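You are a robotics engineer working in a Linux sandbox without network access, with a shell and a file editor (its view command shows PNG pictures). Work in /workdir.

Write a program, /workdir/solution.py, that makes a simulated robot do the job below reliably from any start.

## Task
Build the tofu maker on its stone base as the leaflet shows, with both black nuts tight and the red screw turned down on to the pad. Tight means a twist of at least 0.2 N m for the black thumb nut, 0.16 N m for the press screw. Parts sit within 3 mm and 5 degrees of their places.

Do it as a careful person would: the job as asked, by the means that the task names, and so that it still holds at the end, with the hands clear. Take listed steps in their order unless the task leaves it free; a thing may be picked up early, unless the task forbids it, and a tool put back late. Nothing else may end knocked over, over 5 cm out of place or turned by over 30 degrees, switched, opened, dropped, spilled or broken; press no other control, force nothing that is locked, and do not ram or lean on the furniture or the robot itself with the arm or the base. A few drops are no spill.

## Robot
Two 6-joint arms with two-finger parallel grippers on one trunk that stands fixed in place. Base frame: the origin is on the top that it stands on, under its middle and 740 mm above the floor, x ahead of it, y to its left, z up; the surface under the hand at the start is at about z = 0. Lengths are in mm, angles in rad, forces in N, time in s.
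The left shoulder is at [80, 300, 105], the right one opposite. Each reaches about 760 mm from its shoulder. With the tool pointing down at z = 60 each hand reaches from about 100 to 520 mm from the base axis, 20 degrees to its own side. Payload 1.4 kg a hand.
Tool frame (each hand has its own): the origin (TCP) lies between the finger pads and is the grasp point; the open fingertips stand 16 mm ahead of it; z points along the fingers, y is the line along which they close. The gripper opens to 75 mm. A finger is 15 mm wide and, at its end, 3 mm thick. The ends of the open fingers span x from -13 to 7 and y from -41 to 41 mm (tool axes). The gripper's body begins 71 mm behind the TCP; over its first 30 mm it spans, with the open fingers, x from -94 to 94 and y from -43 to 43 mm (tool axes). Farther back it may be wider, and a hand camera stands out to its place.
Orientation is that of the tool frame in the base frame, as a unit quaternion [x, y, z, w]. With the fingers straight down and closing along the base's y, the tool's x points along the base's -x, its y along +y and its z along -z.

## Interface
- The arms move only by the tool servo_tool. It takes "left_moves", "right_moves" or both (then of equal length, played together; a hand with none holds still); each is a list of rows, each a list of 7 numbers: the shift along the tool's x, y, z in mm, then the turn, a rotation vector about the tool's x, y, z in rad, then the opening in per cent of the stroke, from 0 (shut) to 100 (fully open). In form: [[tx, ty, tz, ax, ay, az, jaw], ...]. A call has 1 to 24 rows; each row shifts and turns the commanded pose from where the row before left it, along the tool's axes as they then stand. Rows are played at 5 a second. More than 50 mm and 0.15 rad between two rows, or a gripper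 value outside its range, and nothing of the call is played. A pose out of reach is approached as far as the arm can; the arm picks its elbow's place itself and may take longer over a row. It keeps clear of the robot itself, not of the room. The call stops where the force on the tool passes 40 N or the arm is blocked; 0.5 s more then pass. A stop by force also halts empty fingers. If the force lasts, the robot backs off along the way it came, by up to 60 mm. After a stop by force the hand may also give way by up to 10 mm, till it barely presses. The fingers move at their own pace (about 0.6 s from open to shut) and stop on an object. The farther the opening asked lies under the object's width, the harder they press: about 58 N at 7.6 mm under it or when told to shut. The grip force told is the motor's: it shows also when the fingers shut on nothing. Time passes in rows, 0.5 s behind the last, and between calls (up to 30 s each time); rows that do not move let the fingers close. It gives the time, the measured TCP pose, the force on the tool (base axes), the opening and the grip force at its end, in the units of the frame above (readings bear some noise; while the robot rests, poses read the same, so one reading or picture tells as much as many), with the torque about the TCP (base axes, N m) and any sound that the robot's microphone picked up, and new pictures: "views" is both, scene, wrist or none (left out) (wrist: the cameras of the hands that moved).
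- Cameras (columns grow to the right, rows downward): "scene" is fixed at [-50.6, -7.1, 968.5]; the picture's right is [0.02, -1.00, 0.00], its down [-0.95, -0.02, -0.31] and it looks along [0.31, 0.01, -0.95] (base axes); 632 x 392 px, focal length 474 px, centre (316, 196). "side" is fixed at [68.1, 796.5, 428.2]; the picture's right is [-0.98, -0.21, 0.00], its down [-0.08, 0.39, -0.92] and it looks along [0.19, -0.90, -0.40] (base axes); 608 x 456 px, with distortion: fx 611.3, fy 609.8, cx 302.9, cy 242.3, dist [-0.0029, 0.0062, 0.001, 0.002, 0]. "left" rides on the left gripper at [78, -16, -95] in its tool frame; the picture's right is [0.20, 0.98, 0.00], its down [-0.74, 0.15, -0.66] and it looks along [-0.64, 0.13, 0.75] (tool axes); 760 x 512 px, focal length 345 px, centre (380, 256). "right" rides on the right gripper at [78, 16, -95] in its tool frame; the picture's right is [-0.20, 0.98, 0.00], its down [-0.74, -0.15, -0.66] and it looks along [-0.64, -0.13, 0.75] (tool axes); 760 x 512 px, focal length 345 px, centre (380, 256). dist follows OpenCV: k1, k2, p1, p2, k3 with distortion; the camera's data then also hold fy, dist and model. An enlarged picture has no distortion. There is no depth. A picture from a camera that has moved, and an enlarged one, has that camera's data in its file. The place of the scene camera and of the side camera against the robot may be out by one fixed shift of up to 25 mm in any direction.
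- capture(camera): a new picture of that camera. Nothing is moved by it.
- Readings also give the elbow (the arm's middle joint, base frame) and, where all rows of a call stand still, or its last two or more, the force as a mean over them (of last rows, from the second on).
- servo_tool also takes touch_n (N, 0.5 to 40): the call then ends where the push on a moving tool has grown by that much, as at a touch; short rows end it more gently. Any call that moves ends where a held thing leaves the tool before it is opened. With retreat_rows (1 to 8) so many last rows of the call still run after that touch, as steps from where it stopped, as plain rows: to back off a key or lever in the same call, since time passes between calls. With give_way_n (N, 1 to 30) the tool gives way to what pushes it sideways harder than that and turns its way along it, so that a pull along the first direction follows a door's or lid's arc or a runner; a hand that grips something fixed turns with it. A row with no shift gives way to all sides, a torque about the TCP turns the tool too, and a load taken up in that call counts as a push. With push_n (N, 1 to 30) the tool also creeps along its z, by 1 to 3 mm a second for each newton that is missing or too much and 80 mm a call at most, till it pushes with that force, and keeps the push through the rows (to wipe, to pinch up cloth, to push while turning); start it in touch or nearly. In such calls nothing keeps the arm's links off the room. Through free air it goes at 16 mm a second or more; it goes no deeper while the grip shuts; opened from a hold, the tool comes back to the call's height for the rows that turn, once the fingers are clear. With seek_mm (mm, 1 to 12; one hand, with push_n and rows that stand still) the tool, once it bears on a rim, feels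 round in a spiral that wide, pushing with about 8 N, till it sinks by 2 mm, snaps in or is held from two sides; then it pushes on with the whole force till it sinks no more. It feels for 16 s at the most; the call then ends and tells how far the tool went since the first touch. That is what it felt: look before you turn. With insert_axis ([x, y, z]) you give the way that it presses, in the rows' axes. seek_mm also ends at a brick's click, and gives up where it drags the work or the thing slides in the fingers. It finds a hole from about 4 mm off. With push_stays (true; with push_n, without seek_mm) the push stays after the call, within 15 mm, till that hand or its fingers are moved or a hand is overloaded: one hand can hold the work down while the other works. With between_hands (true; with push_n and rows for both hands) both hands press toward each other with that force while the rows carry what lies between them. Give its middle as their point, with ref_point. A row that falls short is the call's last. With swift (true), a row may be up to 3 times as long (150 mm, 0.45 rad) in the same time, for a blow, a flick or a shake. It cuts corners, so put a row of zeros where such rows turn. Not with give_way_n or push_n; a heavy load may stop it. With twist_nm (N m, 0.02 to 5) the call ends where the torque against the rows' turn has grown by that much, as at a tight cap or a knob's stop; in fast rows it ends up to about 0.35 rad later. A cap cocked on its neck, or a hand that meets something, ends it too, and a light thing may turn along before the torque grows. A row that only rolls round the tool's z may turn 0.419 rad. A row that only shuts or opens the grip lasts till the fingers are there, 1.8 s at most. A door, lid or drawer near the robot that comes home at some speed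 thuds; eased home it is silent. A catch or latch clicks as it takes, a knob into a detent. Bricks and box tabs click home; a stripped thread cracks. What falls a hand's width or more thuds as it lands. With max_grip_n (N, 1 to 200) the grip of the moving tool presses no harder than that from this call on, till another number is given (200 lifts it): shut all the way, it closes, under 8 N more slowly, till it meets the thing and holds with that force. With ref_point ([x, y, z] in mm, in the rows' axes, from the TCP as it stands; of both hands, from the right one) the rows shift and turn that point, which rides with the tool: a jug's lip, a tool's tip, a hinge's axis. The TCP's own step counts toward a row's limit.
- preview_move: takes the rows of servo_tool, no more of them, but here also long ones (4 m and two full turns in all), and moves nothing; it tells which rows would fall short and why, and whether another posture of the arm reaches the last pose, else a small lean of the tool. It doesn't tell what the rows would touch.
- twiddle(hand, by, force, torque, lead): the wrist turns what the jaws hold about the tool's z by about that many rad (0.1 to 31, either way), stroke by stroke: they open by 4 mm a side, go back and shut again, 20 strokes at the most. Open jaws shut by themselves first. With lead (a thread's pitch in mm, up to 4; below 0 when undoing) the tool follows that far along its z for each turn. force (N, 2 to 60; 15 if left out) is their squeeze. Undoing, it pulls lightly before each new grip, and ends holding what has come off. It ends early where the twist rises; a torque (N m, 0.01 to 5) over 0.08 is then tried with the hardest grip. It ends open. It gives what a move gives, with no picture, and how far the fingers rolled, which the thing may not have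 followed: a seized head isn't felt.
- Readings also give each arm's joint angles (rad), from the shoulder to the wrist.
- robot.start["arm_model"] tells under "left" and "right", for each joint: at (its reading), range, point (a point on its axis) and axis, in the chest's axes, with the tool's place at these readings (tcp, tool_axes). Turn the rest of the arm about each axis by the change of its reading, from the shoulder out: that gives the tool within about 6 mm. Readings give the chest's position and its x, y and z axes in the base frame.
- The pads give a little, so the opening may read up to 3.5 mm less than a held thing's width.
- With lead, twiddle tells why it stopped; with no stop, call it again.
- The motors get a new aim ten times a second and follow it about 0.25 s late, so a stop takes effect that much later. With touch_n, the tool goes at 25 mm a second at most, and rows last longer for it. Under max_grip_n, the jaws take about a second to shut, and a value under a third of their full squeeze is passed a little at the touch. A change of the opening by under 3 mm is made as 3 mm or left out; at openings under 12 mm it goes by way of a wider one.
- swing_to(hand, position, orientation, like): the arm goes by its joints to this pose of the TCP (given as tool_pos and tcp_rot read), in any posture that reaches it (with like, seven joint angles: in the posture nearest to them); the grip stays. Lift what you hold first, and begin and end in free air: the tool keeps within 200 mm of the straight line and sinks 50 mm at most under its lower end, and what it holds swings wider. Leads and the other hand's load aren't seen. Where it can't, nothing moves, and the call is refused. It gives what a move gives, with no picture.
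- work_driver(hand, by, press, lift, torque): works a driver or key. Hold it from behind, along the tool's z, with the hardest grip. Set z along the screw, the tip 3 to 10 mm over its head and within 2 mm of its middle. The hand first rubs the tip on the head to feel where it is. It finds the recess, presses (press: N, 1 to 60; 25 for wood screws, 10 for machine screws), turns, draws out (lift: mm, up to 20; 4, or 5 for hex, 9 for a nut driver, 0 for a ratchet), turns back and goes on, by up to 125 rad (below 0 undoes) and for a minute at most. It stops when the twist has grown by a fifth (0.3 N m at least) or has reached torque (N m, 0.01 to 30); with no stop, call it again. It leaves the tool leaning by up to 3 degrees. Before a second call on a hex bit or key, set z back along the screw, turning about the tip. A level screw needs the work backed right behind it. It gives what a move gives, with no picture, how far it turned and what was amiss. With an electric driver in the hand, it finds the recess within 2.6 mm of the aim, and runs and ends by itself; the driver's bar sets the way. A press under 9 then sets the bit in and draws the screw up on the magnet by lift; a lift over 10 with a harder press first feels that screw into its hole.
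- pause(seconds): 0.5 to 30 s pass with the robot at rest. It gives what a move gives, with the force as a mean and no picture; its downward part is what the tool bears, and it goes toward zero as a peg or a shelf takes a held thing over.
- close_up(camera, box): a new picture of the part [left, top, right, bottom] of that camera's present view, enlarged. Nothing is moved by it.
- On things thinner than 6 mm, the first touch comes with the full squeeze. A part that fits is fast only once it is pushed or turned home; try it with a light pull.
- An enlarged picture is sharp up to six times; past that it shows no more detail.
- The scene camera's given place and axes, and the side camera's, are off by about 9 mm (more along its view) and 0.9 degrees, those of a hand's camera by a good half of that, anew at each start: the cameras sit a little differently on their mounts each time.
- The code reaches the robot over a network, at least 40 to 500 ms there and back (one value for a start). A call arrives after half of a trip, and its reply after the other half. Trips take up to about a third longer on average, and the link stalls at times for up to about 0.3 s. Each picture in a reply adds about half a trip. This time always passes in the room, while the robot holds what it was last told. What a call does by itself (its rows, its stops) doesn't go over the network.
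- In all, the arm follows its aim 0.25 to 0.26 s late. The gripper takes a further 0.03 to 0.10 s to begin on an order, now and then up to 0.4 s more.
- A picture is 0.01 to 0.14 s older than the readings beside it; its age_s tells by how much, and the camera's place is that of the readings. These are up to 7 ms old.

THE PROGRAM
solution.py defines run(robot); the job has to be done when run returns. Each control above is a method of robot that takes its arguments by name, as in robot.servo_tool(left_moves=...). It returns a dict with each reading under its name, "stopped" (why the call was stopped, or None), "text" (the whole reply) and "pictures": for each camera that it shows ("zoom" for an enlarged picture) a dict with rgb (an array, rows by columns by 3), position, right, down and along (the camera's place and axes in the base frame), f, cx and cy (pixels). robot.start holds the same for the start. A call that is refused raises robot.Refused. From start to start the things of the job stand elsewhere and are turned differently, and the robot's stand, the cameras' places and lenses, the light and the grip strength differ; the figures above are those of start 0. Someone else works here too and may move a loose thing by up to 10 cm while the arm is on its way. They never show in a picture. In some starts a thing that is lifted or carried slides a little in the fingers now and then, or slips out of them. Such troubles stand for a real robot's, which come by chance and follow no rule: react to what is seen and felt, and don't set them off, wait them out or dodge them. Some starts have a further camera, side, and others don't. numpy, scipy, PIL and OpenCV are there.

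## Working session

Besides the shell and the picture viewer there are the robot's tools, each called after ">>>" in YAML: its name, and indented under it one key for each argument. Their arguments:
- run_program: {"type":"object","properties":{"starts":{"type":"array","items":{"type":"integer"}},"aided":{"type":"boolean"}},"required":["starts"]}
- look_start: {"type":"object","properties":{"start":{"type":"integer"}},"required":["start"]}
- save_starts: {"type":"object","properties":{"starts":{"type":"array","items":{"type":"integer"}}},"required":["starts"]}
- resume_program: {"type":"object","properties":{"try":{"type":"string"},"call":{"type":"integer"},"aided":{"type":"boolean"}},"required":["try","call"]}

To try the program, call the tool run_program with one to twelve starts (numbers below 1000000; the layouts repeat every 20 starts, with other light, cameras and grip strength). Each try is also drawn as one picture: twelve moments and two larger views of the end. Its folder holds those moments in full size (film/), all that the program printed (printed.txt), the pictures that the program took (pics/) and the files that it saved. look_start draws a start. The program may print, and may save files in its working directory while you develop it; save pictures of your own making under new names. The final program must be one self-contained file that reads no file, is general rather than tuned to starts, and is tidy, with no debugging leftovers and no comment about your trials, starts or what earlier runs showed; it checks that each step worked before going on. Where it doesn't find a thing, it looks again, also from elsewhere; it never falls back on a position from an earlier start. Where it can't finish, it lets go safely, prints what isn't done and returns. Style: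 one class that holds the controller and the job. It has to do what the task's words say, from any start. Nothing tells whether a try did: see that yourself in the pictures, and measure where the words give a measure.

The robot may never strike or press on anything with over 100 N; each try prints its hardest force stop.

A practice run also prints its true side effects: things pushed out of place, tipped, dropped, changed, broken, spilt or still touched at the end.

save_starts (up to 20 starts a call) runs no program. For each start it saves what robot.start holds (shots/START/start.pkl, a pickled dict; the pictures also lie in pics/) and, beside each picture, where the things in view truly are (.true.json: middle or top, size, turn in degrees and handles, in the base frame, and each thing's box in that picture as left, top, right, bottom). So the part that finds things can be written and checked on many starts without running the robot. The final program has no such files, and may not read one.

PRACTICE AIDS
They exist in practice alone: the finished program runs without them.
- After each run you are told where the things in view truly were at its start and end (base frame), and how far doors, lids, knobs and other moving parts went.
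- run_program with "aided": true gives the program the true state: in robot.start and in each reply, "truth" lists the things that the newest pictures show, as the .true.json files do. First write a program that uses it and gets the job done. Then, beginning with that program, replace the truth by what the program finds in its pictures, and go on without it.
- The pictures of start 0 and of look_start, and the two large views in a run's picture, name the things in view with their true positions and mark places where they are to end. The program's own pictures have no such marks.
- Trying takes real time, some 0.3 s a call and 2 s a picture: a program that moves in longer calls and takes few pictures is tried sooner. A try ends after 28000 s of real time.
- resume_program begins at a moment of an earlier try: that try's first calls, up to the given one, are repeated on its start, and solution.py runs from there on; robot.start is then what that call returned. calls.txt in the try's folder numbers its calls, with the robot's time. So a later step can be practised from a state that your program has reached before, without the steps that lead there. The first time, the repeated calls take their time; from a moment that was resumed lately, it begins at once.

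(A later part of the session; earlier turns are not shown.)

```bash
        return any(max(np.hypot(*miss[:2]), abs(miss[2])) < within and np.linalg.norm(miss[3:]) < 3 * DEG for miss in misses)

    def set_in(self, thing, place):
        """Fetches a part, sets it at the place that place() gives, and checks that it sits there."""
        arm, spec = self.left, HOLDS[thing.kind]
        if self.sits(thing, place()):
            return
        put = self.fetch(thing, place()).put
        self.lower(arm, lambda: place() @ put, spec.entry, spec.free_at, spec.home)
        for _ in range(2):
            offset = self.offset_from(arm, place())
            if np.hypot(*offset[:2]) > 1.2:
                self.glide(arm, self.tool_for(arm, place() @ put, offset[2]), 3, free=False)
        self.inspect(self.let_go(arm, spec.gape, max(self.offset_from(arm, place())[2], 0) + 1))
        log("SET", thing.kind, d6(gap(place() @ put, thing.local)))
        if thing.fall is not None or not self.sits(thing, place()):
            raise Trouble("the %s does not sit in its place" % thing.kind)
EOF
python3 - <<'EOF'
p='/workdir/src/j_turn.py'; s=open(p).read()
a=s.index('    def swing(')
s=s[:a]+'''    def swing(self, arm, start, grip, by, sink=0.0, load=0.0, **options):
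        """Sets the jaws, then turns the hand about the upright axis of a pose as it sinks; tells if the twist stopped it."""
        count = int(abs(by) / 0.125) + 1
        steps = [start @ flat_pose(0, 0, -sink * s, by * s) @ grip for s in np.arange(1, count + 1) / count]
        path = path_through(arm, steps, arm.angles)
        if path is None:
            raise Trouble("a pose is out of the %s arm's reach" % arm.hand)
        stopped = self.play(arm, [None] + aims_for(arm, path[1:] + strain(arm, start[:3, 3], -Z * load)), **options)
        log("swing", round(by / DEG), stopped, d6(gap(steps[-1], arm.tool.local)), arm.force, arm.torque.round(2).tolist(), arm.opening, self.robot.last["t"])
        return stopped

    def holds_fast(self, arm):
        """Tells whether what is in the hand stays down under a light pull."""
        height, point = arm.tool.local[2, 3], world(arm.held)[:3, 3]
        self.play(arm, [arm.angles + arm.droop + strain(arm, point, Z * pull) for pull in (0, 2.5, 5, 7)], rest=1)
        self.relax(arm)
        log("pull", arm.tool.local[2, 3] - height, arm.force)
        return arm.tool.local[2, 3] - height < 2.5

    def start_thread(self, arm, seat):
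        """Sets what is held on its thread and turns it till that holds it; then leaves it to the thread."""
        spec = HOLDS[arm.held.kind]
        for _ in range(3):
            first = self.widest_swing(arm, seat(), spec.entry + 16, inverse(arm.held.local), range(60, 0, -10)) - 5 * DEG
            self.lower(arm, lambda: self.facing(arm, seat(), 0, first), spec.entry, spec.free_at, spec.home)
            height, grip = self.offset_from(arm, seat())[2], inverse(arm.held.local)
            last = self.widest_swing(arm, seat(), height, grip, (60, 45, 30, 15))
            self.swing(arm, self.facing(arm, seat(), height, first), grip, -first - last, load=3.0, look=True)
            if self.holds_fast(arm):
                self.release(arm, None)
                return
        raise Trouble("the %s does not take on its thread" % arm.held.kind)

    def regrip(self, arm, thing, seat, grip, most, look=False):
        """Opens the fingers and swings them back round a part, lobe by lobe, up to an angle; gives that angle."""
        ahead = self.facing(arm, seat, max(thing.local[2, 3] - seat[2, 3], 0), 0)
        now = wrap(yaw_of(arm.tool.local @ inverse(grip)) - yaw_of(ahead))
        by = min((most + 8 * DEG - now) // (60 * DEG) * 60 * DEG, most - now)
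        arm.jaw = HOLDS[thing.kind].width + 16
        self.swing(arm, ahead @ flat_pose(0, 0, 0, now), grip, by)
        wanted = ahead @ flat_pose(0, 0, 0, now + by) @ grip
        miss = gap(arm.tool.local, wanted)[:3]
        arm.command = shifted(arm.command, -0.6 * miss)
        if look or np.linalg.norm(miss) > 2:
            self.glide(arm, wanted, 5, look=look, free=False)
        return now + by

    def run_down(self, arm, thing, seat, grip, free):
        """Turns a started part in light strokes till it meets its seat; adds the twists read as it ran to free."""
        thread = THREADS[thing.kind]
        for count in range(50):
            half = self.widest_swing(arm, seat(), max(thing.local[2, 3] - seat()[2, 3], 0), grip, (60, 45, 30))
            first = self.regrip(arm, thing, seat(), grip, half, look=count % 3 == 0)
            height = max(thing.local[2, 3] - seat()[2, 3], 0)
            start, arm.jaw = self.facing(arm, seat(), height, first), 0
            stopped = self.swing(arm, start, grip, -first - half, min(height, thread.pitch * (first + half) / (2 * np.pi)),
                                 max_grip_n=thread.squeeze, twist_nm=0.15)
            if not -4.5 < arm.opening - HOLDS[thing.kind].width < 5:
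                raise Trouble("the fingers do not close on the " + thing.kind)
            yaw = yaw_of(arm.tool.local @ inverse(grip))
            height = max(height - thread.pitch * wrap(yaw_of(start) - yaw) / (2 * np.pi), 0)
            thing.local = flat_pose(*(seat()[:3, 3] + Z * height), yaw)
            self.loosen(thing, spread(0.1, 0.1, 0.3, 0.1, 0.1, 3))
            if stopped or height < 0.3 and count % 6 == 5:
                return
            free.append(arm.torque[2])
        raise Trouble("the %s does not run down" % thing.kind)

    def tighten(self, arm, thing, seat, grip, free):
        """Turns a seated part on in small steps; tells whether it took its twist. Free is the reading with no twist."""
        tight = THREADS[thing.kind].tight
        self.regrip(arm, thing, seat(), grip, 55 * DEG, look=True)
        self.set_jaw(arm, 0, max_grip_n=200)
        aim, start, twists = solve_joints(arm.linkage, arm.command, arm.angles), arm.angles, [0.0]
        about, held = thing.local[:3, 3], arm.tool.local
        for angle in np.arange(1.5, 60, 1.5) * DEG:
            angles = angles_for(arm, pose(about, turn(-Z * angle)) @ pose(-about) @ held, start)
            if angles is None:
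                break
            self.play(arm, [aim + angles - start], rest=2)
            twists.append(arm.torque[2] - free)
            if twists[-1] > tight:
                self.play(arm, [], rest=2)
                twists.append(arm.torque[2] - free)
            log("tight", round(angle / DEG, 1), d6(gap(held, arm.tool.local)), arm.force, np.round(twists[-2:], 2).tolist(), arm.opening)
            if min(twists[-2:]) > tight:
                return True
        return False

    def screw_on(self, thing, seat):
        """Fetches a threaded part unless it is on its thread, turns it down to the seat that seat() gives, and tightens it."""
        arm, spec = self.left, HOLDS[thing.kind]
        grip, free, offset = spec.grips[0][1], [], thing.local[:3, 3] - seat()[:3, 3]
        if np.hypot(*offset[:2]) < 4 and offset[2] < spec.home:
            self.travel(arm, self.facing(arm, seat(), offset[2] + 30, 0) @ grip, spec.width + 16)
            self.steer(arm, lambda: self.facing(arm, seat(), offset[2], 0) @ grip, (2, 2, 2))
        else:
            self.fetch(thing, self.facing(arm, seat(), 0, 0))
            self.start_thread(arm, seat)
        place = flat_pose(*seat()[:2, 3], thing.local[2, 3], yaw_of(thing.local))
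        self.relocate(thing, place, spread(0.5, 0.5, 1, 0.1, 0.1, 3))
        try:
            for _ in range(5):
                self.run_down(arm, thing, seat, grip, free)
                if self.tighten(arm, thing, seat, grip, np.median(free or [0.1])):
                    break
            else:
                raise Trouble("the %s does not come tight" % thing.kind)
        finally:
            thing.fall = 0
            self.relax(arm)
            self.set_jaw(arm, spec.width + 16, rest=2)
            self.lift(arm, 30)
        self.inspect(thing)
        log("SET", thing.kind, thing.local[:3, 3] - seat()[:3, 3])
        if thing.fall is not None or not self.sits(thing, seat(), 3):
            raise Trouble("the %s is not down on its seat" % thing.kind)
'''
open(p,'w').write(s)
p='/workdir/src/k_job.py'; s=open(p).read()
s=s.replace('''    def board_place(self):
        x, y = (np.mean([self.over_base(wall, Z * 55)[axis] for wall in self.named(kind)])
                for axis, kind in enumerate(("short wall", "long wall")))
        return self.on_base(x, y, SLAB_TOP + WALL_HEIGHT - 12)
''','''    def board_place(self):
        """As near to the base's middle as the walls allow."""
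        middle = np.array([np.mean([self.over_base(wall, Z * 55)[axis] for wall in self.named(kind)])
                           for axis, kind in enumerate(("short wall", "long wall"))])
        return self.on_base(*(middle - np.clip(middle, -0.7, 0.7)), SLAB_TOP + WALL_HEIGHT - 12)
''')
s+='''
    def steps(self):
        """The leaflet's steps in their order: a kind of part, and what gives its place."""
        return [("plate", self.plate_place),
                ("long wall", partial(self.long_wall_place, 1)), ("long wall", partial(self.long_wall_place, -1)),
                ("short wall", partial(self.short_wall_place, 1)), ("short wall", partial(self.short_wall_place, -1)),
                ("board", self.board_place), ("pad", self.pad_place), ("beam", self.beam_place),
                ("nut", partial(self.nut_place, 1)), ("nut", partial(self.nut_place, -1)), ("screw", self.screw_place)]

    def install(self, kind, place):
        self.take_stock()
        thing = min(self.named(kind, False), key=lambda thing: np.linalg.norm(thing.local[:3, 3] - place()[:3, 3]))
        (self.screw_on if kind in THREADS else self.set_in)(thing, place)
        thing.placed = True

    def persist(self, action, tries=8):
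        """Does an action, beginning it anew after each mishap."""
        for left in reversed(range(tries)):
            try:
                return action()
            except (Trouble, self.robot.Refused) as trouble:
                log("TROUBLE", self.robot.n, trouble)
                print("%s; %s" % (trouble, "trying again" if left else "giving up"))
        raise Trouble("too many mishaps")

    def withdraw(self):
        """Sets down whatever is held and takes the hands clear."""
        for arm in self.arms:
            if arm.held:
                self.put_back(arm)
            self.park(arm)

    def build(self):
        steps = self.steps()
        try:
            self.persist(self.survey, 2)
            while steps:
                self.persist(partial(self.install, *steps[0]))
                steps.pop(0)
            print("The tofu maker is built.")
        except Trouble:
            print("Not done:", ", ".join(kind for kind, _ in steps))
        with suppress(Trouble):
            self.persist(self.withdraw, 3)
'''
open(p,'w').write(s)
open('/workdir/src/z_run.py','w').write('''

def run(robot):
    TofuBuilder(robot).build()
''')
p='/workdir/src/a_math.py'; s=open(p).read()
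s=s.replace("from types import","import itertools\nfrom contextlib import suppress\nfrom functools import partial\nfrom types import")
open(p,'w').write(s)
p='/workdir/src/g_core.py'; s=open(p).read()
s=s.replace('''# The share of a thing''','''# Where on the table parts are looked for, and the spots that the hands look at when one is not found.
WORKSPACE = ((60, -380), (560, 430))
LOOKOUTS = [(300, 320), (340, 140), (190, 140), (200, -40), (400, -60), (300, -250), (450, 130), (190, -180)]

# The share of a thing''')
s=s.replace("        self.fences = []\n","        self.fences = []\n        self.extent = np.zeros(3)\n")
open(p,'w').write(s)
EOF
ls src
```

```text
a_math.py
b_shape.py
c_parts.py
d_fit.py
e_arm.py
f_find.py
g_core.py
h_find.py
i_handle.py
j_turn.py
k_job.py
z_run.py
```

```bash
cd /workdir && ls -la . src tmp && wc -l src/* && cat build.sh
```

```text
.:
total 136
drwxr-xr-x  9 agent agent  4096 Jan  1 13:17 .
drwxr-xr-x 22 root  root   4096 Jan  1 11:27 ..
drwxr-xr-x  2 agent agent  4096 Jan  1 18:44 __pycache__
-rwxr-xr-x  1 agent agent   249 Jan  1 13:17 build.sh
drwxr-xr-x  2 agent agent  4096 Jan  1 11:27 pics
drwxr-xr-x 52 agent agent  4096 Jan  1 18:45 runs
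drwxr-xr-x 42 agent agent  4096 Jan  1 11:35 shots
-rw-r--r--  1 agent agent 86286 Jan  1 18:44 solution.py
drwxr-xr-x  2 agent agent  4096 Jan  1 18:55 src
drwxr-xr-x  3 agent agent  4096 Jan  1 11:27 start0
drwxr-xr-x  4 agent agent  4096 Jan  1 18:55 tmp

src:
total 128
drwxr-xr-x 2 agent agent  4096 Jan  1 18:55 .
drwxr-xr-x 9 agent agent  4096 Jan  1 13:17 ..
-rw-r--r-- 1 agent agent  2198 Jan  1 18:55 a_math.py
-rw-r--r-- 1 agent agent  6367 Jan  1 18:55 b_shape.py
-rw-r--r-- 1 agent agent  6266 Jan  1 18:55 c_parts.py
-rw-r--r-- 1 agent agent 12438 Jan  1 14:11 d_fit.py
-rw-r--r-- 1 agent agent  9452 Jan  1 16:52 e_arm.py
-rw-r--r-- 1 agent agent  7920 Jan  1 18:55 f_find.py
-rw-r--r-- 1 agent agent 20329 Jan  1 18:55 g_core.py
-rw-r--r-- 1 agent agent  8377 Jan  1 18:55 h_find.py
-rw-r--r-- 1 agent agent 12450 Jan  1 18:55 i_handle.py
-rw-r--r-- 1 agent agent  7933 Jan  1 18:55 j_turn.py
-rw-r--r-- 1 agent agent  4051 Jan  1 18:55 k_job.py
-rw-r--r-- 1 agent agent    49 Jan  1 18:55 z_run.py

tmp:
total 50976
drwxr-xr-x 4 agent agent     4096 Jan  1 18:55 .
drwxr-xr-x 9 agent agent     4096 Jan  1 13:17 ..
-rw-r--r-- 1 agent agent    64193 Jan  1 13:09 008_start1.pkl
-rw-r--r-- 1 agent agent    64193 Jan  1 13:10 008_start13.pkl
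-rw-r--r-- 1 agent agent     1444 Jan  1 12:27 D.pkl
drwxr-xr-x 2 agent agent     4096 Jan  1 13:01 __pycache__
-rw-r--r-- 1 agent agent  3012526 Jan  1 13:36 a.png
-rw-r--r-- 1 agent agent    85050 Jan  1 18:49 all.py
-rw-r--r-- 1 agent agent  2950726 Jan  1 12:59 b.png
-rw-r--r-- 1 agent agent     2129 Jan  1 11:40 base0.py
-rw-r--r-- 1 agent agent    26951 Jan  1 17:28 col.pkl
-rw-r--r-- 1 agent agent     1645 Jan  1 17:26 col.py
-rw-r--r-- 1 agent agent    12289 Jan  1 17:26 col.txt
-rw-r--r-- 1 agent agent     1431 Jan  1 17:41 det.py
-rw-r--r-- 1 agent agent   333311 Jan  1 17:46 det105.pkl
-rw-r--r-- 1 agent agent   342367 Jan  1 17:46 det17.pkl
-rw-r--r-- 1 agent agent      985 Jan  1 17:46 det2.py
-rw-r--r-- 1 agent agent      732 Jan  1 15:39 dev.py
-rw-r--r-- 1 agent agent     4320 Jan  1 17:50 devjob.py
-rw-r--r-- 1 agent agent     3875 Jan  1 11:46 dims0.py
-rw-r--r-- 1 agent agent     3089 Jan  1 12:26 dims1.py
-rw-r--r-- 1 agent agent     1854 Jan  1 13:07 err0.py
-rw-r--r-- 1 agent agent     1783 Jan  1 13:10 err1.py
-rw-r--r-- 1 agent agent     1602 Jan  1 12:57 fing0.py
-rw-r--r-- 1 agent agent     3901 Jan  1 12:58 fing1.py
-rw-r--r-- 1 agent agent      850 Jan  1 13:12 fr0.py
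-rw-r--r-- 1 agent agent 37714298 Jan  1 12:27 ims.pkl
-rw-r--r-- 1 agent agent      630 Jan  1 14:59 k1.py
-rw-r--r-- 1 agent agent     2669 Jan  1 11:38 kin.py
-rw-r--r-- 1 agent agent     2079 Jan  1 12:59 knob.py
-rw-r--r-- 1 agent agent     3300 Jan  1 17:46 log.txt
-rw-r--r-- 1 agent agent      905 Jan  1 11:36 lst.py
-rw-r--r-- 1 agent agent   668946 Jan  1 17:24 m.jpg
-rw-r--r-- 1 agent agent   668946 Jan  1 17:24 m1.jpg
-rw-r--r-- 1 agent agent      622 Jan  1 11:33 mont.py
-rw-r--r-- 1 agent agent   100019 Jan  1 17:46 o0000.jpg
-rw-r--r-- 1 agent agent     1146 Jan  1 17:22 p1.py
-rw-r--r-- 1 agent agent     1236 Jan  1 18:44 p2.py
-rw-r--r-- 1 agent agent      525 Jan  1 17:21 pk.py
-rw-r--r-- 1 agent agent     1163 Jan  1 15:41 plans.py
-rw-r--r-- 1 agent agent      571 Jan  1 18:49 prev1.py
-rw-r--r-- 1 agent agent   126339 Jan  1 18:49 prev2.pkl
-rw-r--r-- 1 agent agent     1688 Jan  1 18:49 prev2.py
-rw-r--r-- 1 agent agent      777 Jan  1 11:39 r2.py
-rw-r--r-- 1 agent agent      840 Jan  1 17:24 rec.py
-rw-r--r-- 1 agent agent      874 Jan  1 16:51 rng.py
drwxr-xr-x 2 agent agent     4096 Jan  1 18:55 src_027
-rw-r--r-- 1 agent agent     1335 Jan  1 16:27 sw.py
-rw-r--r-- 1 agent agent     2262 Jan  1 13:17 t1.py
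-rw-r--r-- 1 agent agent      542 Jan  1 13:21 t2.py
-rw-r--r-- 1 agent agent      733 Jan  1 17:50 t3.py
-rw-r--r-- 1 agent agent      505 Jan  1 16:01 t4.py
-rw-r--r-- 1 agent agent     1706 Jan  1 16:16 t5.py
-rw-r--r-- 1 agent agent     1020 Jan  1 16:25 t6.py
-rw-r--r-- 1 agent agent     2436 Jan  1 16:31 t7.py
-rw-r--r-- 1 agent agent     2103 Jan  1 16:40 t8.py
-rw-r--r-- 1 agent agent      509 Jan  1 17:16 t9.py
-rw-r--r-- 1 agent agent   547026 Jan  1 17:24 v0.png
-rw-r--r-- 1 agent agent   562527 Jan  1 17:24 v1.png
-rw-r--r-- 1 agent agent   648305 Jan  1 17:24 v2.png
-rw-r--r-- 1 agent agent   563771 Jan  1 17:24 v3.png
-rw-r--r-- 1 agent agent   586901 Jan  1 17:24 v4.png
-rw-r--r-- 1 agent agent   566020 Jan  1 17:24 v5.png
-rw-r--r-- 1 agent agent   530897 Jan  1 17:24 v6.png
-rw-r--r-- 1 agent agent   641049 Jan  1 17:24 v7.png
-rw-r--r-- 1 agent agent   572343 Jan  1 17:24 v8.png
-rw-r--r-- 1 agent agent   574305 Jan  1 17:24 v9.png
-rw-r--r-- 1 agent agent      772 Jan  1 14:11 x.py
   93 src/a_math.py
  133 src/b_shape.py
  144 src/c_parts.py
  231 src/d_fit.py
  201 src/e_arm.py
  142 src/f_find.py
  376 src/g_core.py
  145 src/h_find.py
  228 src/i_handle.py
  133 src/j_turn.py
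   87 src/k_job.py
    4 src/z_run.py
 1917 total
#!/bin/bash
# build.sh final | build.sh <dev file>
cd /workdir
if [ "$1" = final ]; then cat src/*.py > solution.py; else cat $(ls src/*.py | grep -v z_run) tmp/devjob.py "$1" > solution.py; fi
python3 -m py_compile solution.py && wc -l solution.py
```

```bash
cd /workdir && cat src/a_math.py src/b_shape.py src/c_parts.py
```

```text
import itertools
from contextlib import suppress
from functools import partial
from types import SimpleNamespace

import cv2
import numpy as np
from scipy.linalg import block_diag
from scipy.spatial import ConvexHull
from scipy.spatial.transform import Rotation

X, Y, Z = np.eye(3)
DEG = np.pi / 180


# ---------------------------------------------------------------- rigid motions

def unit(v):
    v = np.asarray(v, float)
    return v / np.maximum(np.linalg.norm(v, axis=-1, keepdims=True), 1e-12)


def dot(a, b):
    return np.einsum("...i,...i->...", a, b)


def cross(a, b):
    a, b = np.asarray(a, float), np.asarray(b, float)
    return a[..., [1, 2, 0]] * b[..., [2, 0, 1]] - a[..., [2, 0, 1]] * b[..., [1, 2, 0]]


def turn(vector):
    return cv2.Rodrigues(np.asarray(vector, float))[0]


def turn_vector(matrix):
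    return Rotation.from_matrix(matrix).as_rotvec()


def pose(place=(0, 0, 0), axes=None):
    T = np.eye(4)
    T[:3, 3] = place
    if axes is not None:
        T[:3, :3] = axes
    return T


def flat_pose(x, y, z=0.0, yaw=0.0):
    return pose((x, y, z), turn(Z * yaw))


def inverse(T):
    return pose(-T[:3, :3].T @ T[:3, 3], T[:3, :3].T)


def apply(T, points):
    return np.asarray(points, float) @ T[:3, :3].T + T[:3, 3]


def nudged(T, step):
    """T after a shift and a turn along its own axes."""
    return T @ pose(step[:3], turn(step[3:]))


def between(A, B):
    """The shift and turn, along A's axes, that lead from A to B."""
    D = inverse(A) @ B
    return np.r_[D[:3, 3], turn_vector(D[:3, :3])]


def shifted(T, shift):
    return pose(T[:3, 3] + shift, T[:3, :3])


def yaw_of(T):
    return np.arctan2(T[1, 0], T[0, 0])


def wrap(angle, period=2 * np.pi):
    return (angle + period / 2) % period - period / 2


def spread(*sigmas):
    """A pose covariance from three sigmas in mm and three in degrees."""
    return np.diag((np.array(sigmas, float) * [1, 1, 1, DEG, DEG, DEG]) ** 2)



def carried(cov, T):
    """A pose covariance along a frame's axes, given along the axes of a frame that rides on it at T."""
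    R = T[:3, :3].T
    M = np.block([[R, R @ cross(T[:3, 3], np.eye(3))], [np.zeros((3, 3)), R]])
    return M @ cov @ M.T

# ---------------------------------------------------------------- shapes
# A shape is a list of short edge pieces, which are matched with the pictures,
# and a list of convex solids, which hide what lies behind them.

CONVEX, CONCAVE, TUBE = range(3)
PIECE_MM = 4.0


def new_shape():
    return SimpleNamespace(rows=[], solids=[], skins=[])


def add_pieces(shape, points, tangents, face_a, face_b, length, radius, kind, weight):
    n = len(points)
    vectors = [np.broadcast_to(v, (n, 3)) for v in (points, tangents, face_a, face_b)]
    shape.rows.append(np.hstack(vectors + [np.tile([length, radius, kind, weight], (n, 1))]))


def add_line(shape, start, end, face_a, face_b, radius=0.0, kind=CONVEX, weight=1.0):
    start, end = np.array(start, float), np.array(end, float)
    along = unit(end - start)
    length = np.linalg.norm(end - start) - 2 * (0.5 if kind == TUBE else radius + 0.3)
    n = max(1, round(length / PIECE_MM))
    offsets = ((np.arange(n) + 0.5) / n - 0.5) * length
    add_pieces(shape, (start + end) / 2 + offsets[:, None] * along, along, unit(face_a), unit(face_b),
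               length / n, radius, kind, weight)


def add_rim(shape, centre, size, face_a, face_b, radius=0.0, kind=CONVEX, weight=1.0):
    """A level circle; its two faces are given as (outward, upward)."""
    n = int(np.clip(round(size * 2), 8, 24))
    angles = (np.arange(n) + 0.5) * 2 * np.pi / n
    out = np.c_[np.cos(angles), np.sin(angles), np.zeros(n)]
    a, b = (unit(out * face[0] + Z * face[1]) for face in (face_a, face_b))
    add_pieces(shape, centre + out * size, cross(Z, out), a, b, 2 * np.pi * size / n, radius, kind, weight)


def add_solid(shape, corners):
    """A convex solid: its planes, and points all along its edges."""
    corners = np.array(corners, float)
    hull = ConvexHull(corners)
    planes = hull.equations.round(6)
    skin = [corners[hull.vertices]]
    for face, neighbours in enumerate(hull.neighbors):
        for k, other in enumerate(neighbours):
            if face < other and planes[face, :3] @ planes[other, :3] < 0.9999:
                a, b = corners[np.delete(hull.simplices[face], k)]
                skin.append(np.linspace(a, b, int(np.linalg.norm(b - a) / 7) + 2)[1:-1])
    shape.solids.append(np.unique(planes, axis=0))
    shape.skins.append(np.vstack(skin))


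def box_corners(low, high):
    return np.array([(x, y, z) for x in (low[0], high[0]) for y in (low[1], high[1]) for z in (low[2], high[2])], float)


def add_prism(shape, outline, axes, span, radius=0.0, weight=1.0):
    """The edges of a counter-clockwise outline, drawn out along the third axis."""
    u, v, w = axes
    corners = [u * a + v * b for a, b in outline]
    sides = [unit(corners[(i + 1) % len(corners)] - c) for i, c in enumerate(corners)]
    normals = [u * (side @ v) - v * (side @ u) for side in sides]
    for i, corner in enumerate(corners):
        following = corners[(i + 1) % len(corners)]
        for level, face in zip(span, (-w, w)):
            add_line(shape, corner + w * level, following + w * level, normals[i], face, radius, weight=weight)
        convex = sides[i] @ normals[i - 1] < 0
        add_line(shape, corner + w * span[0], corner + w * span[1], normals[i - 1], normals[i],
                 radius if convex else 0.0, CONVEX if convex else CONCAVE, weight)


def add_box(shape, centre, size, radius=0.0, weight=1.0):
    """A box that stands on the given centre of its underside."""
    low = np.array(centre, float) - [size[0] / 2, size[1] / 2, 0]
    high = low + size
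    outline = [(low[0], low[1]), (high[0], low[1]), (high[0], high[1]), (low[0], high[1])]
    add_prism(shape, outline, (X, Y, Z), (low[2], high[2]), radius, weight)
    add_solid(shape, box_corners(low, high))


def add_turned(shape, foot, profile, radius=0.0, weight=1.0):
    """An upright turned part, from its (radius, height) profile, bottom first."""
    foot = np.array(foot, float)
    faces = [(0, -1)] + [unit([b[1] - a[1], a[0] - b[0]]) for a, b in zip(profile, profile[1:])] + [(0, 1)]
    for i, (size, height) in enumerate(profile):
        add_rim(shape, foot + Z * height, size, faces[i], faces[i + 1], radius, weight=weight)
    for (size, low), (next_size, high) in zip(profile, profile[1:]):
        if size == next_size:
            for side in (X, -X):
                add_line(shape, foot + Z * low, foot + Z * high, side, side, size, TUBE, weight)
    angles = np.arange(12) * np.pi / 6
    add_solid(shape, [foot + (size * np.cos(a), size * np.sin(a), height) for size, height in profile for a in angles])


def add_hole(shape, centre, size, up=1, weight=1.0):
    add_rim(shape, np.array(centre, float), size, (0, up), (-1, 0), weight=weight)


def ball_round(points):
    centre = (points.min(0) + points.max(0)) / 2
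    return centre, np.linalg.norm(points - centre, axis=1).max()


def finished(shape):
    rows = np.vstack(shape.rows) if shape.rows else np.zeros((0, 16))
    skin = np.vstack(shape.skins)
    return SimpleNamespace(point=rows[:, 0:3], tangent=rows[:, 3:6], face_a=rows[:, 6:9], face_b=rows[:, 9:12],
                           length=rows[:, 12], radius=rows[:, 13], kind=rows[:, 14], weight=rows[:, 15],
                           solids=shape.solids, balls=[ball_round(s) for s in shape.skins],
                           skin=skin, ball=ball_round(skin))


def distance_to(shape, points, limit):
    """How near the points (in the shape's frame) come to its solids, up to the limit."""
    for planes, (centre, size) in zip(shape.solids, shape.balls):
        near = points[dot(points - centre, points - centre) < (size + max(limit, 0)) ** 2]
        if len(near):
            limit = min(limit, (near @ planes[:, :3].T + planes[:, 3]).max(1).min())
    return limit


def distance_between(a, pose_a, b, pose_b, limit):
    """The gap between two shapes, up to the limit; below 0 where they overlap."""
    T = inverse(pose_a) @ pose_b
    if np.linalg.norm(apply(T, b.ball[0]) - a.ball[0]) > a.ball[1] + b.ball[1] + max(limit, 0):
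        return limit
    return distance_to(b, apply(inverse(T), a.skin), distance_to(a, apply(T, b.skin), limit))


def distance_to_line(points, start, end):
    along = np.clip((points - start) @ (end - start) / dot(end - start, end - start), 0, 1)
    return np.linalg.norm(points - start - along[:, None] * (end - start), axis=1).min()

# ---------------------------------------------------------------- the kit and the gripper
# Each part's frame lies in the middle of its underside, x along its length.

SLAB_TOP, POST_X, SHOULDER, POST_TOP = 32.0, 108.0, 142.0, 176.0
LONG_WALL_Y, SHORT_WALL_X, WALL_HEIGHT = 37.0, 61.0, 60.0


def base_shape():
    s = new_shape()
    add_box(s, (0, 0, 0), (250, 130, SLAB_TOP), 3.0, 0.7)
    for side in (-1, 1):
        add_turned(s, (side * POST_X, 0, 0), [(7.5, SLAB_TOP), (7.5, SHOULDER)])
        add_turned(s, (side * POST_X, 0, 0), [(4, SHOULDER), (4, POST_TOP - 1), (3, POST_TOP)])
        add_turned(s, (side * 30, 0, SLAB_TOP), [(4, 0), (4, 7.5), (2.5, 9)])
        add_box(s, (0, side * 46.8, SLAB_TOP), (90, 5.5, 8), 1.3, 0.6)
        for end in (-1, 1):
            add_box(s, (end * 89, side * LONG_WALL_Y, SLAB_TOP), (5.5, 20, 8), 1.3, 0.6)
    return finished(s)


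def plate_shape():
    s = new_shape()
    add_box(s, (0, 0, 0), (108, 60, 12), 0.6)
    for side in (-1, 1):
        add_hole(s, (side * 30, 0, 12), 4.8)
        for k in range(-3, 4):
            add_hole(s, (k * 15, side * 18, 12), 1.8)
    return finished(s)


def wall_shape(length, notch_x, notches_up):
    end, inner, outer, top, floor = length / 2, notch_x - 6.5, notch_x + 6.5, WALL_HEIGHT, 29.5
    half = [(end, 0), (end, top), (outer, top), (outer, floor), (inner, floor), (inner, top)]
    ring = half + [(-x, z) for x, z in half[::-1]]
    blocks = [(-end, end, 0, floor), (-inner, inner, floor, top), (outer, end, floor, top), (-end, -outer, floor, top)]
    if not notches_up:
        ring = [(x, top - z) for x, z in ring[::-1]]
        blocks = [(a, b, top - high, top - low) for a, b, low, high in blocks]
    s = new_shape()
    add_prism(s, ring, (X, Z, Y), (-6, 6), 0.6)
    for a, b, low, high in blocks:
        add_solid(s, box_corners((a, -6, low), (b, 6, high)))
    return finished(s)


def board_shape():
    s = new_shape()
    add_box(s, (0, 0, 0), (107, 59, 12), 2.0)
    add_box(s, (0, 0, 12), (148, 22, 20), 2.0)
    add_turned(s, (0, 0, 32), [(4, 0), (4, 6.5), (2.5, 8)])
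    return finished(s)


def pad_shape():
    s = new_shape()
    add_turned(s, (0, 0, 0), [(14, 0), (14, 14.5), (12.5, 16)])
    return finished(s)


def beam_shape():
    s = new_shape()
    add_box(s, (0, 0, 0), (246, 30, 20))
    for x, size in ((-POST_X, 4.6), (0, 5.3), (POST_X, 4.6)):
        add_hole(s, (x, 0, 20), size, weight=2.0)
    return finished(s)


def nut_shape():
    s = new_shape()
    add_turned(s, (0, 0, 0), [(8, 0), (8, 5)], weight=0.5)
    add_turned(s, (0, 0, 0), [(12.75, 5), (12.75, 16)])
    add_hole(s, (0, 0, 16), 4.25)
    return finished(s)


def screw_shape():
    s = new_shape()
    add_turned(s, (0, 0, 0), [(4.7, 0), (4.7, 52)], weight=0.7)
    angles = (np.arange(48) + 0.5) * np.pi / 24
    size, rate = 19.25 + 2.6 * np.cos(6 * angles), -15.6 * np.sin(6 * angles)
    out = np.c_[np.cos(angles), np.sin(angles), np.zeros(48)]
    tangent = unit(out * rate[:, None] + cross(Z, out) * size[:, None])
    for height, face, radius in ((52, -Z, 0.5), (70, Z, 1.0)):
        add_pieces(s, out * size[:, None] + Z * height, tangent, cross(tangent, Z), face, 2.9, radius, CONVEX, 1.0)
    for lobe in range(6):
        axes = turn(Z * lobe * np.pi / 3)
        for side in (X, -X):
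            add_line(s, axes @ (17.6, 0, 52), axes @ (17.6, 0, 69), side, side, 4.25, TUBE)
        lump = [(0, -8), (0, 8), (14, -8), (14, 8), (21.5, -1.5), (21.5, 1.5)]
        add_solid(s, [axes @ (x, y, z) for x, y in lump for z in (52, 70)])
    return finished(s)


def hull_shape(*hulls):
    s = new_shape()
    for corners in hulls:
        add_solid(s, corners)
    return finished(s)


def finger_shape(side):
    """A finger with its pad in the plane y = 0."""
    s = new_shape()
    flip = np.array([1, side, 1])
    tip_in, tip_out, tip_back = (5.7, 0, 14.9), (5.7, 2.8, 14.9), (-6.9, 0, 14.9)
    knee, root_out, root_in, heel = (5.9, 7.5, -12.1), (5.8, 19.8, -41.1), (12.4, 2.8, -41.1), (-46.5, 1.8, -31.1)
    for start, end, faces in ((tip_in, root_in, (X, -Y)), (tip_out, knee, (X, Y)), (knee, root_out, (X, Y)),
                              (tip_in, tip_out, (X, Z)), (tip_in, tip_back, (-Y, Z)), (tip_back, heel, (-Y, Z - X))):
        start, end = flip * start, flip * end
        along = unit(end - start)
        add_line(s, start, end, *(flip * face - along * (flip * face @ along) for face in faces))
    levels = [(16, -7, 7, 0, 3), (-11, -29, 8, 0, 7.5), (-34, -50, 10, 1, 18), (-50, -76, 12, 1, 26), (-71, -94, 14, 1, 33)]
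    for pair in zip(levels, levels[1:]):
        add_solid(s, [flip * (x, y, z) for z, back, front, inner, outer in pair
                      for x in (back, front) for y in (inner, outer)])
    return finished(s)


def palm_shape():
    angles = np.arange(8) * np.pi / 4
    motor = [(-44 + 34 * np.cos(a), 34 * np.sin(a), z) for a in angles for z in (-90, -200)]
    return hull_shape(box_corners((-94, -43, -92), (7, 43, -71)), box_corners((-90, -17, -112), (-70, 17, -90)), motor)


def lens_shape(side):
    """The hand camera on its stalk; side is the sign of its y."""
    axes = np.array([[-0.203 * side, 0.979, 0], [-0.738, -0.153 * side, -0.657], [-0.643, -0.133 * side, 0.754]])
    cube = box_corners((-12, -12, -25), (12, 12, 0)) @ axes + (78, 16 * side, -95)
    stalk = np.vstack([box_corners((-6, -6, -6), (6, 6, 6)) + end for end in ((-15, 0, -135), (80, 17 * side, -112))])
    return hull_shape(cube, stalk)


FINGERS = {side: finger_shape(side) for side in (1, -1)}
PALM = palm_shape()
LENSES = {"left": lens_shape(-1), "right": lens_shape(1)}
SHAPES = {"base": base_shape(), "plate": plate_shape(), "board": board_shape(), "pad": pad_shape(),
          "long wall": wall_shape(170, SHORT_WALL_X, True), "short wall": wall_shape(120, LONG_WALL_Y, False),
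          "beam": beam_shape(), "nut": nut_shape(), "screw": screw_shape()}

# What a part that stands raised at the start stands in: a stretch of the rack, or the screw's stand at any turn.
RACK = hull_shape(box_corners((-32, -22, 0), (32, 22, 20)))
STAND = hull_shape([(34 * np.cos(a), 34 * np.sin(a), z) for a in np.arange(12) * np.pi / 6 for z in (0, 32)])
HOLDERS = {"long wall": RACK, "short wall": RACK, "screw": STAND}
```

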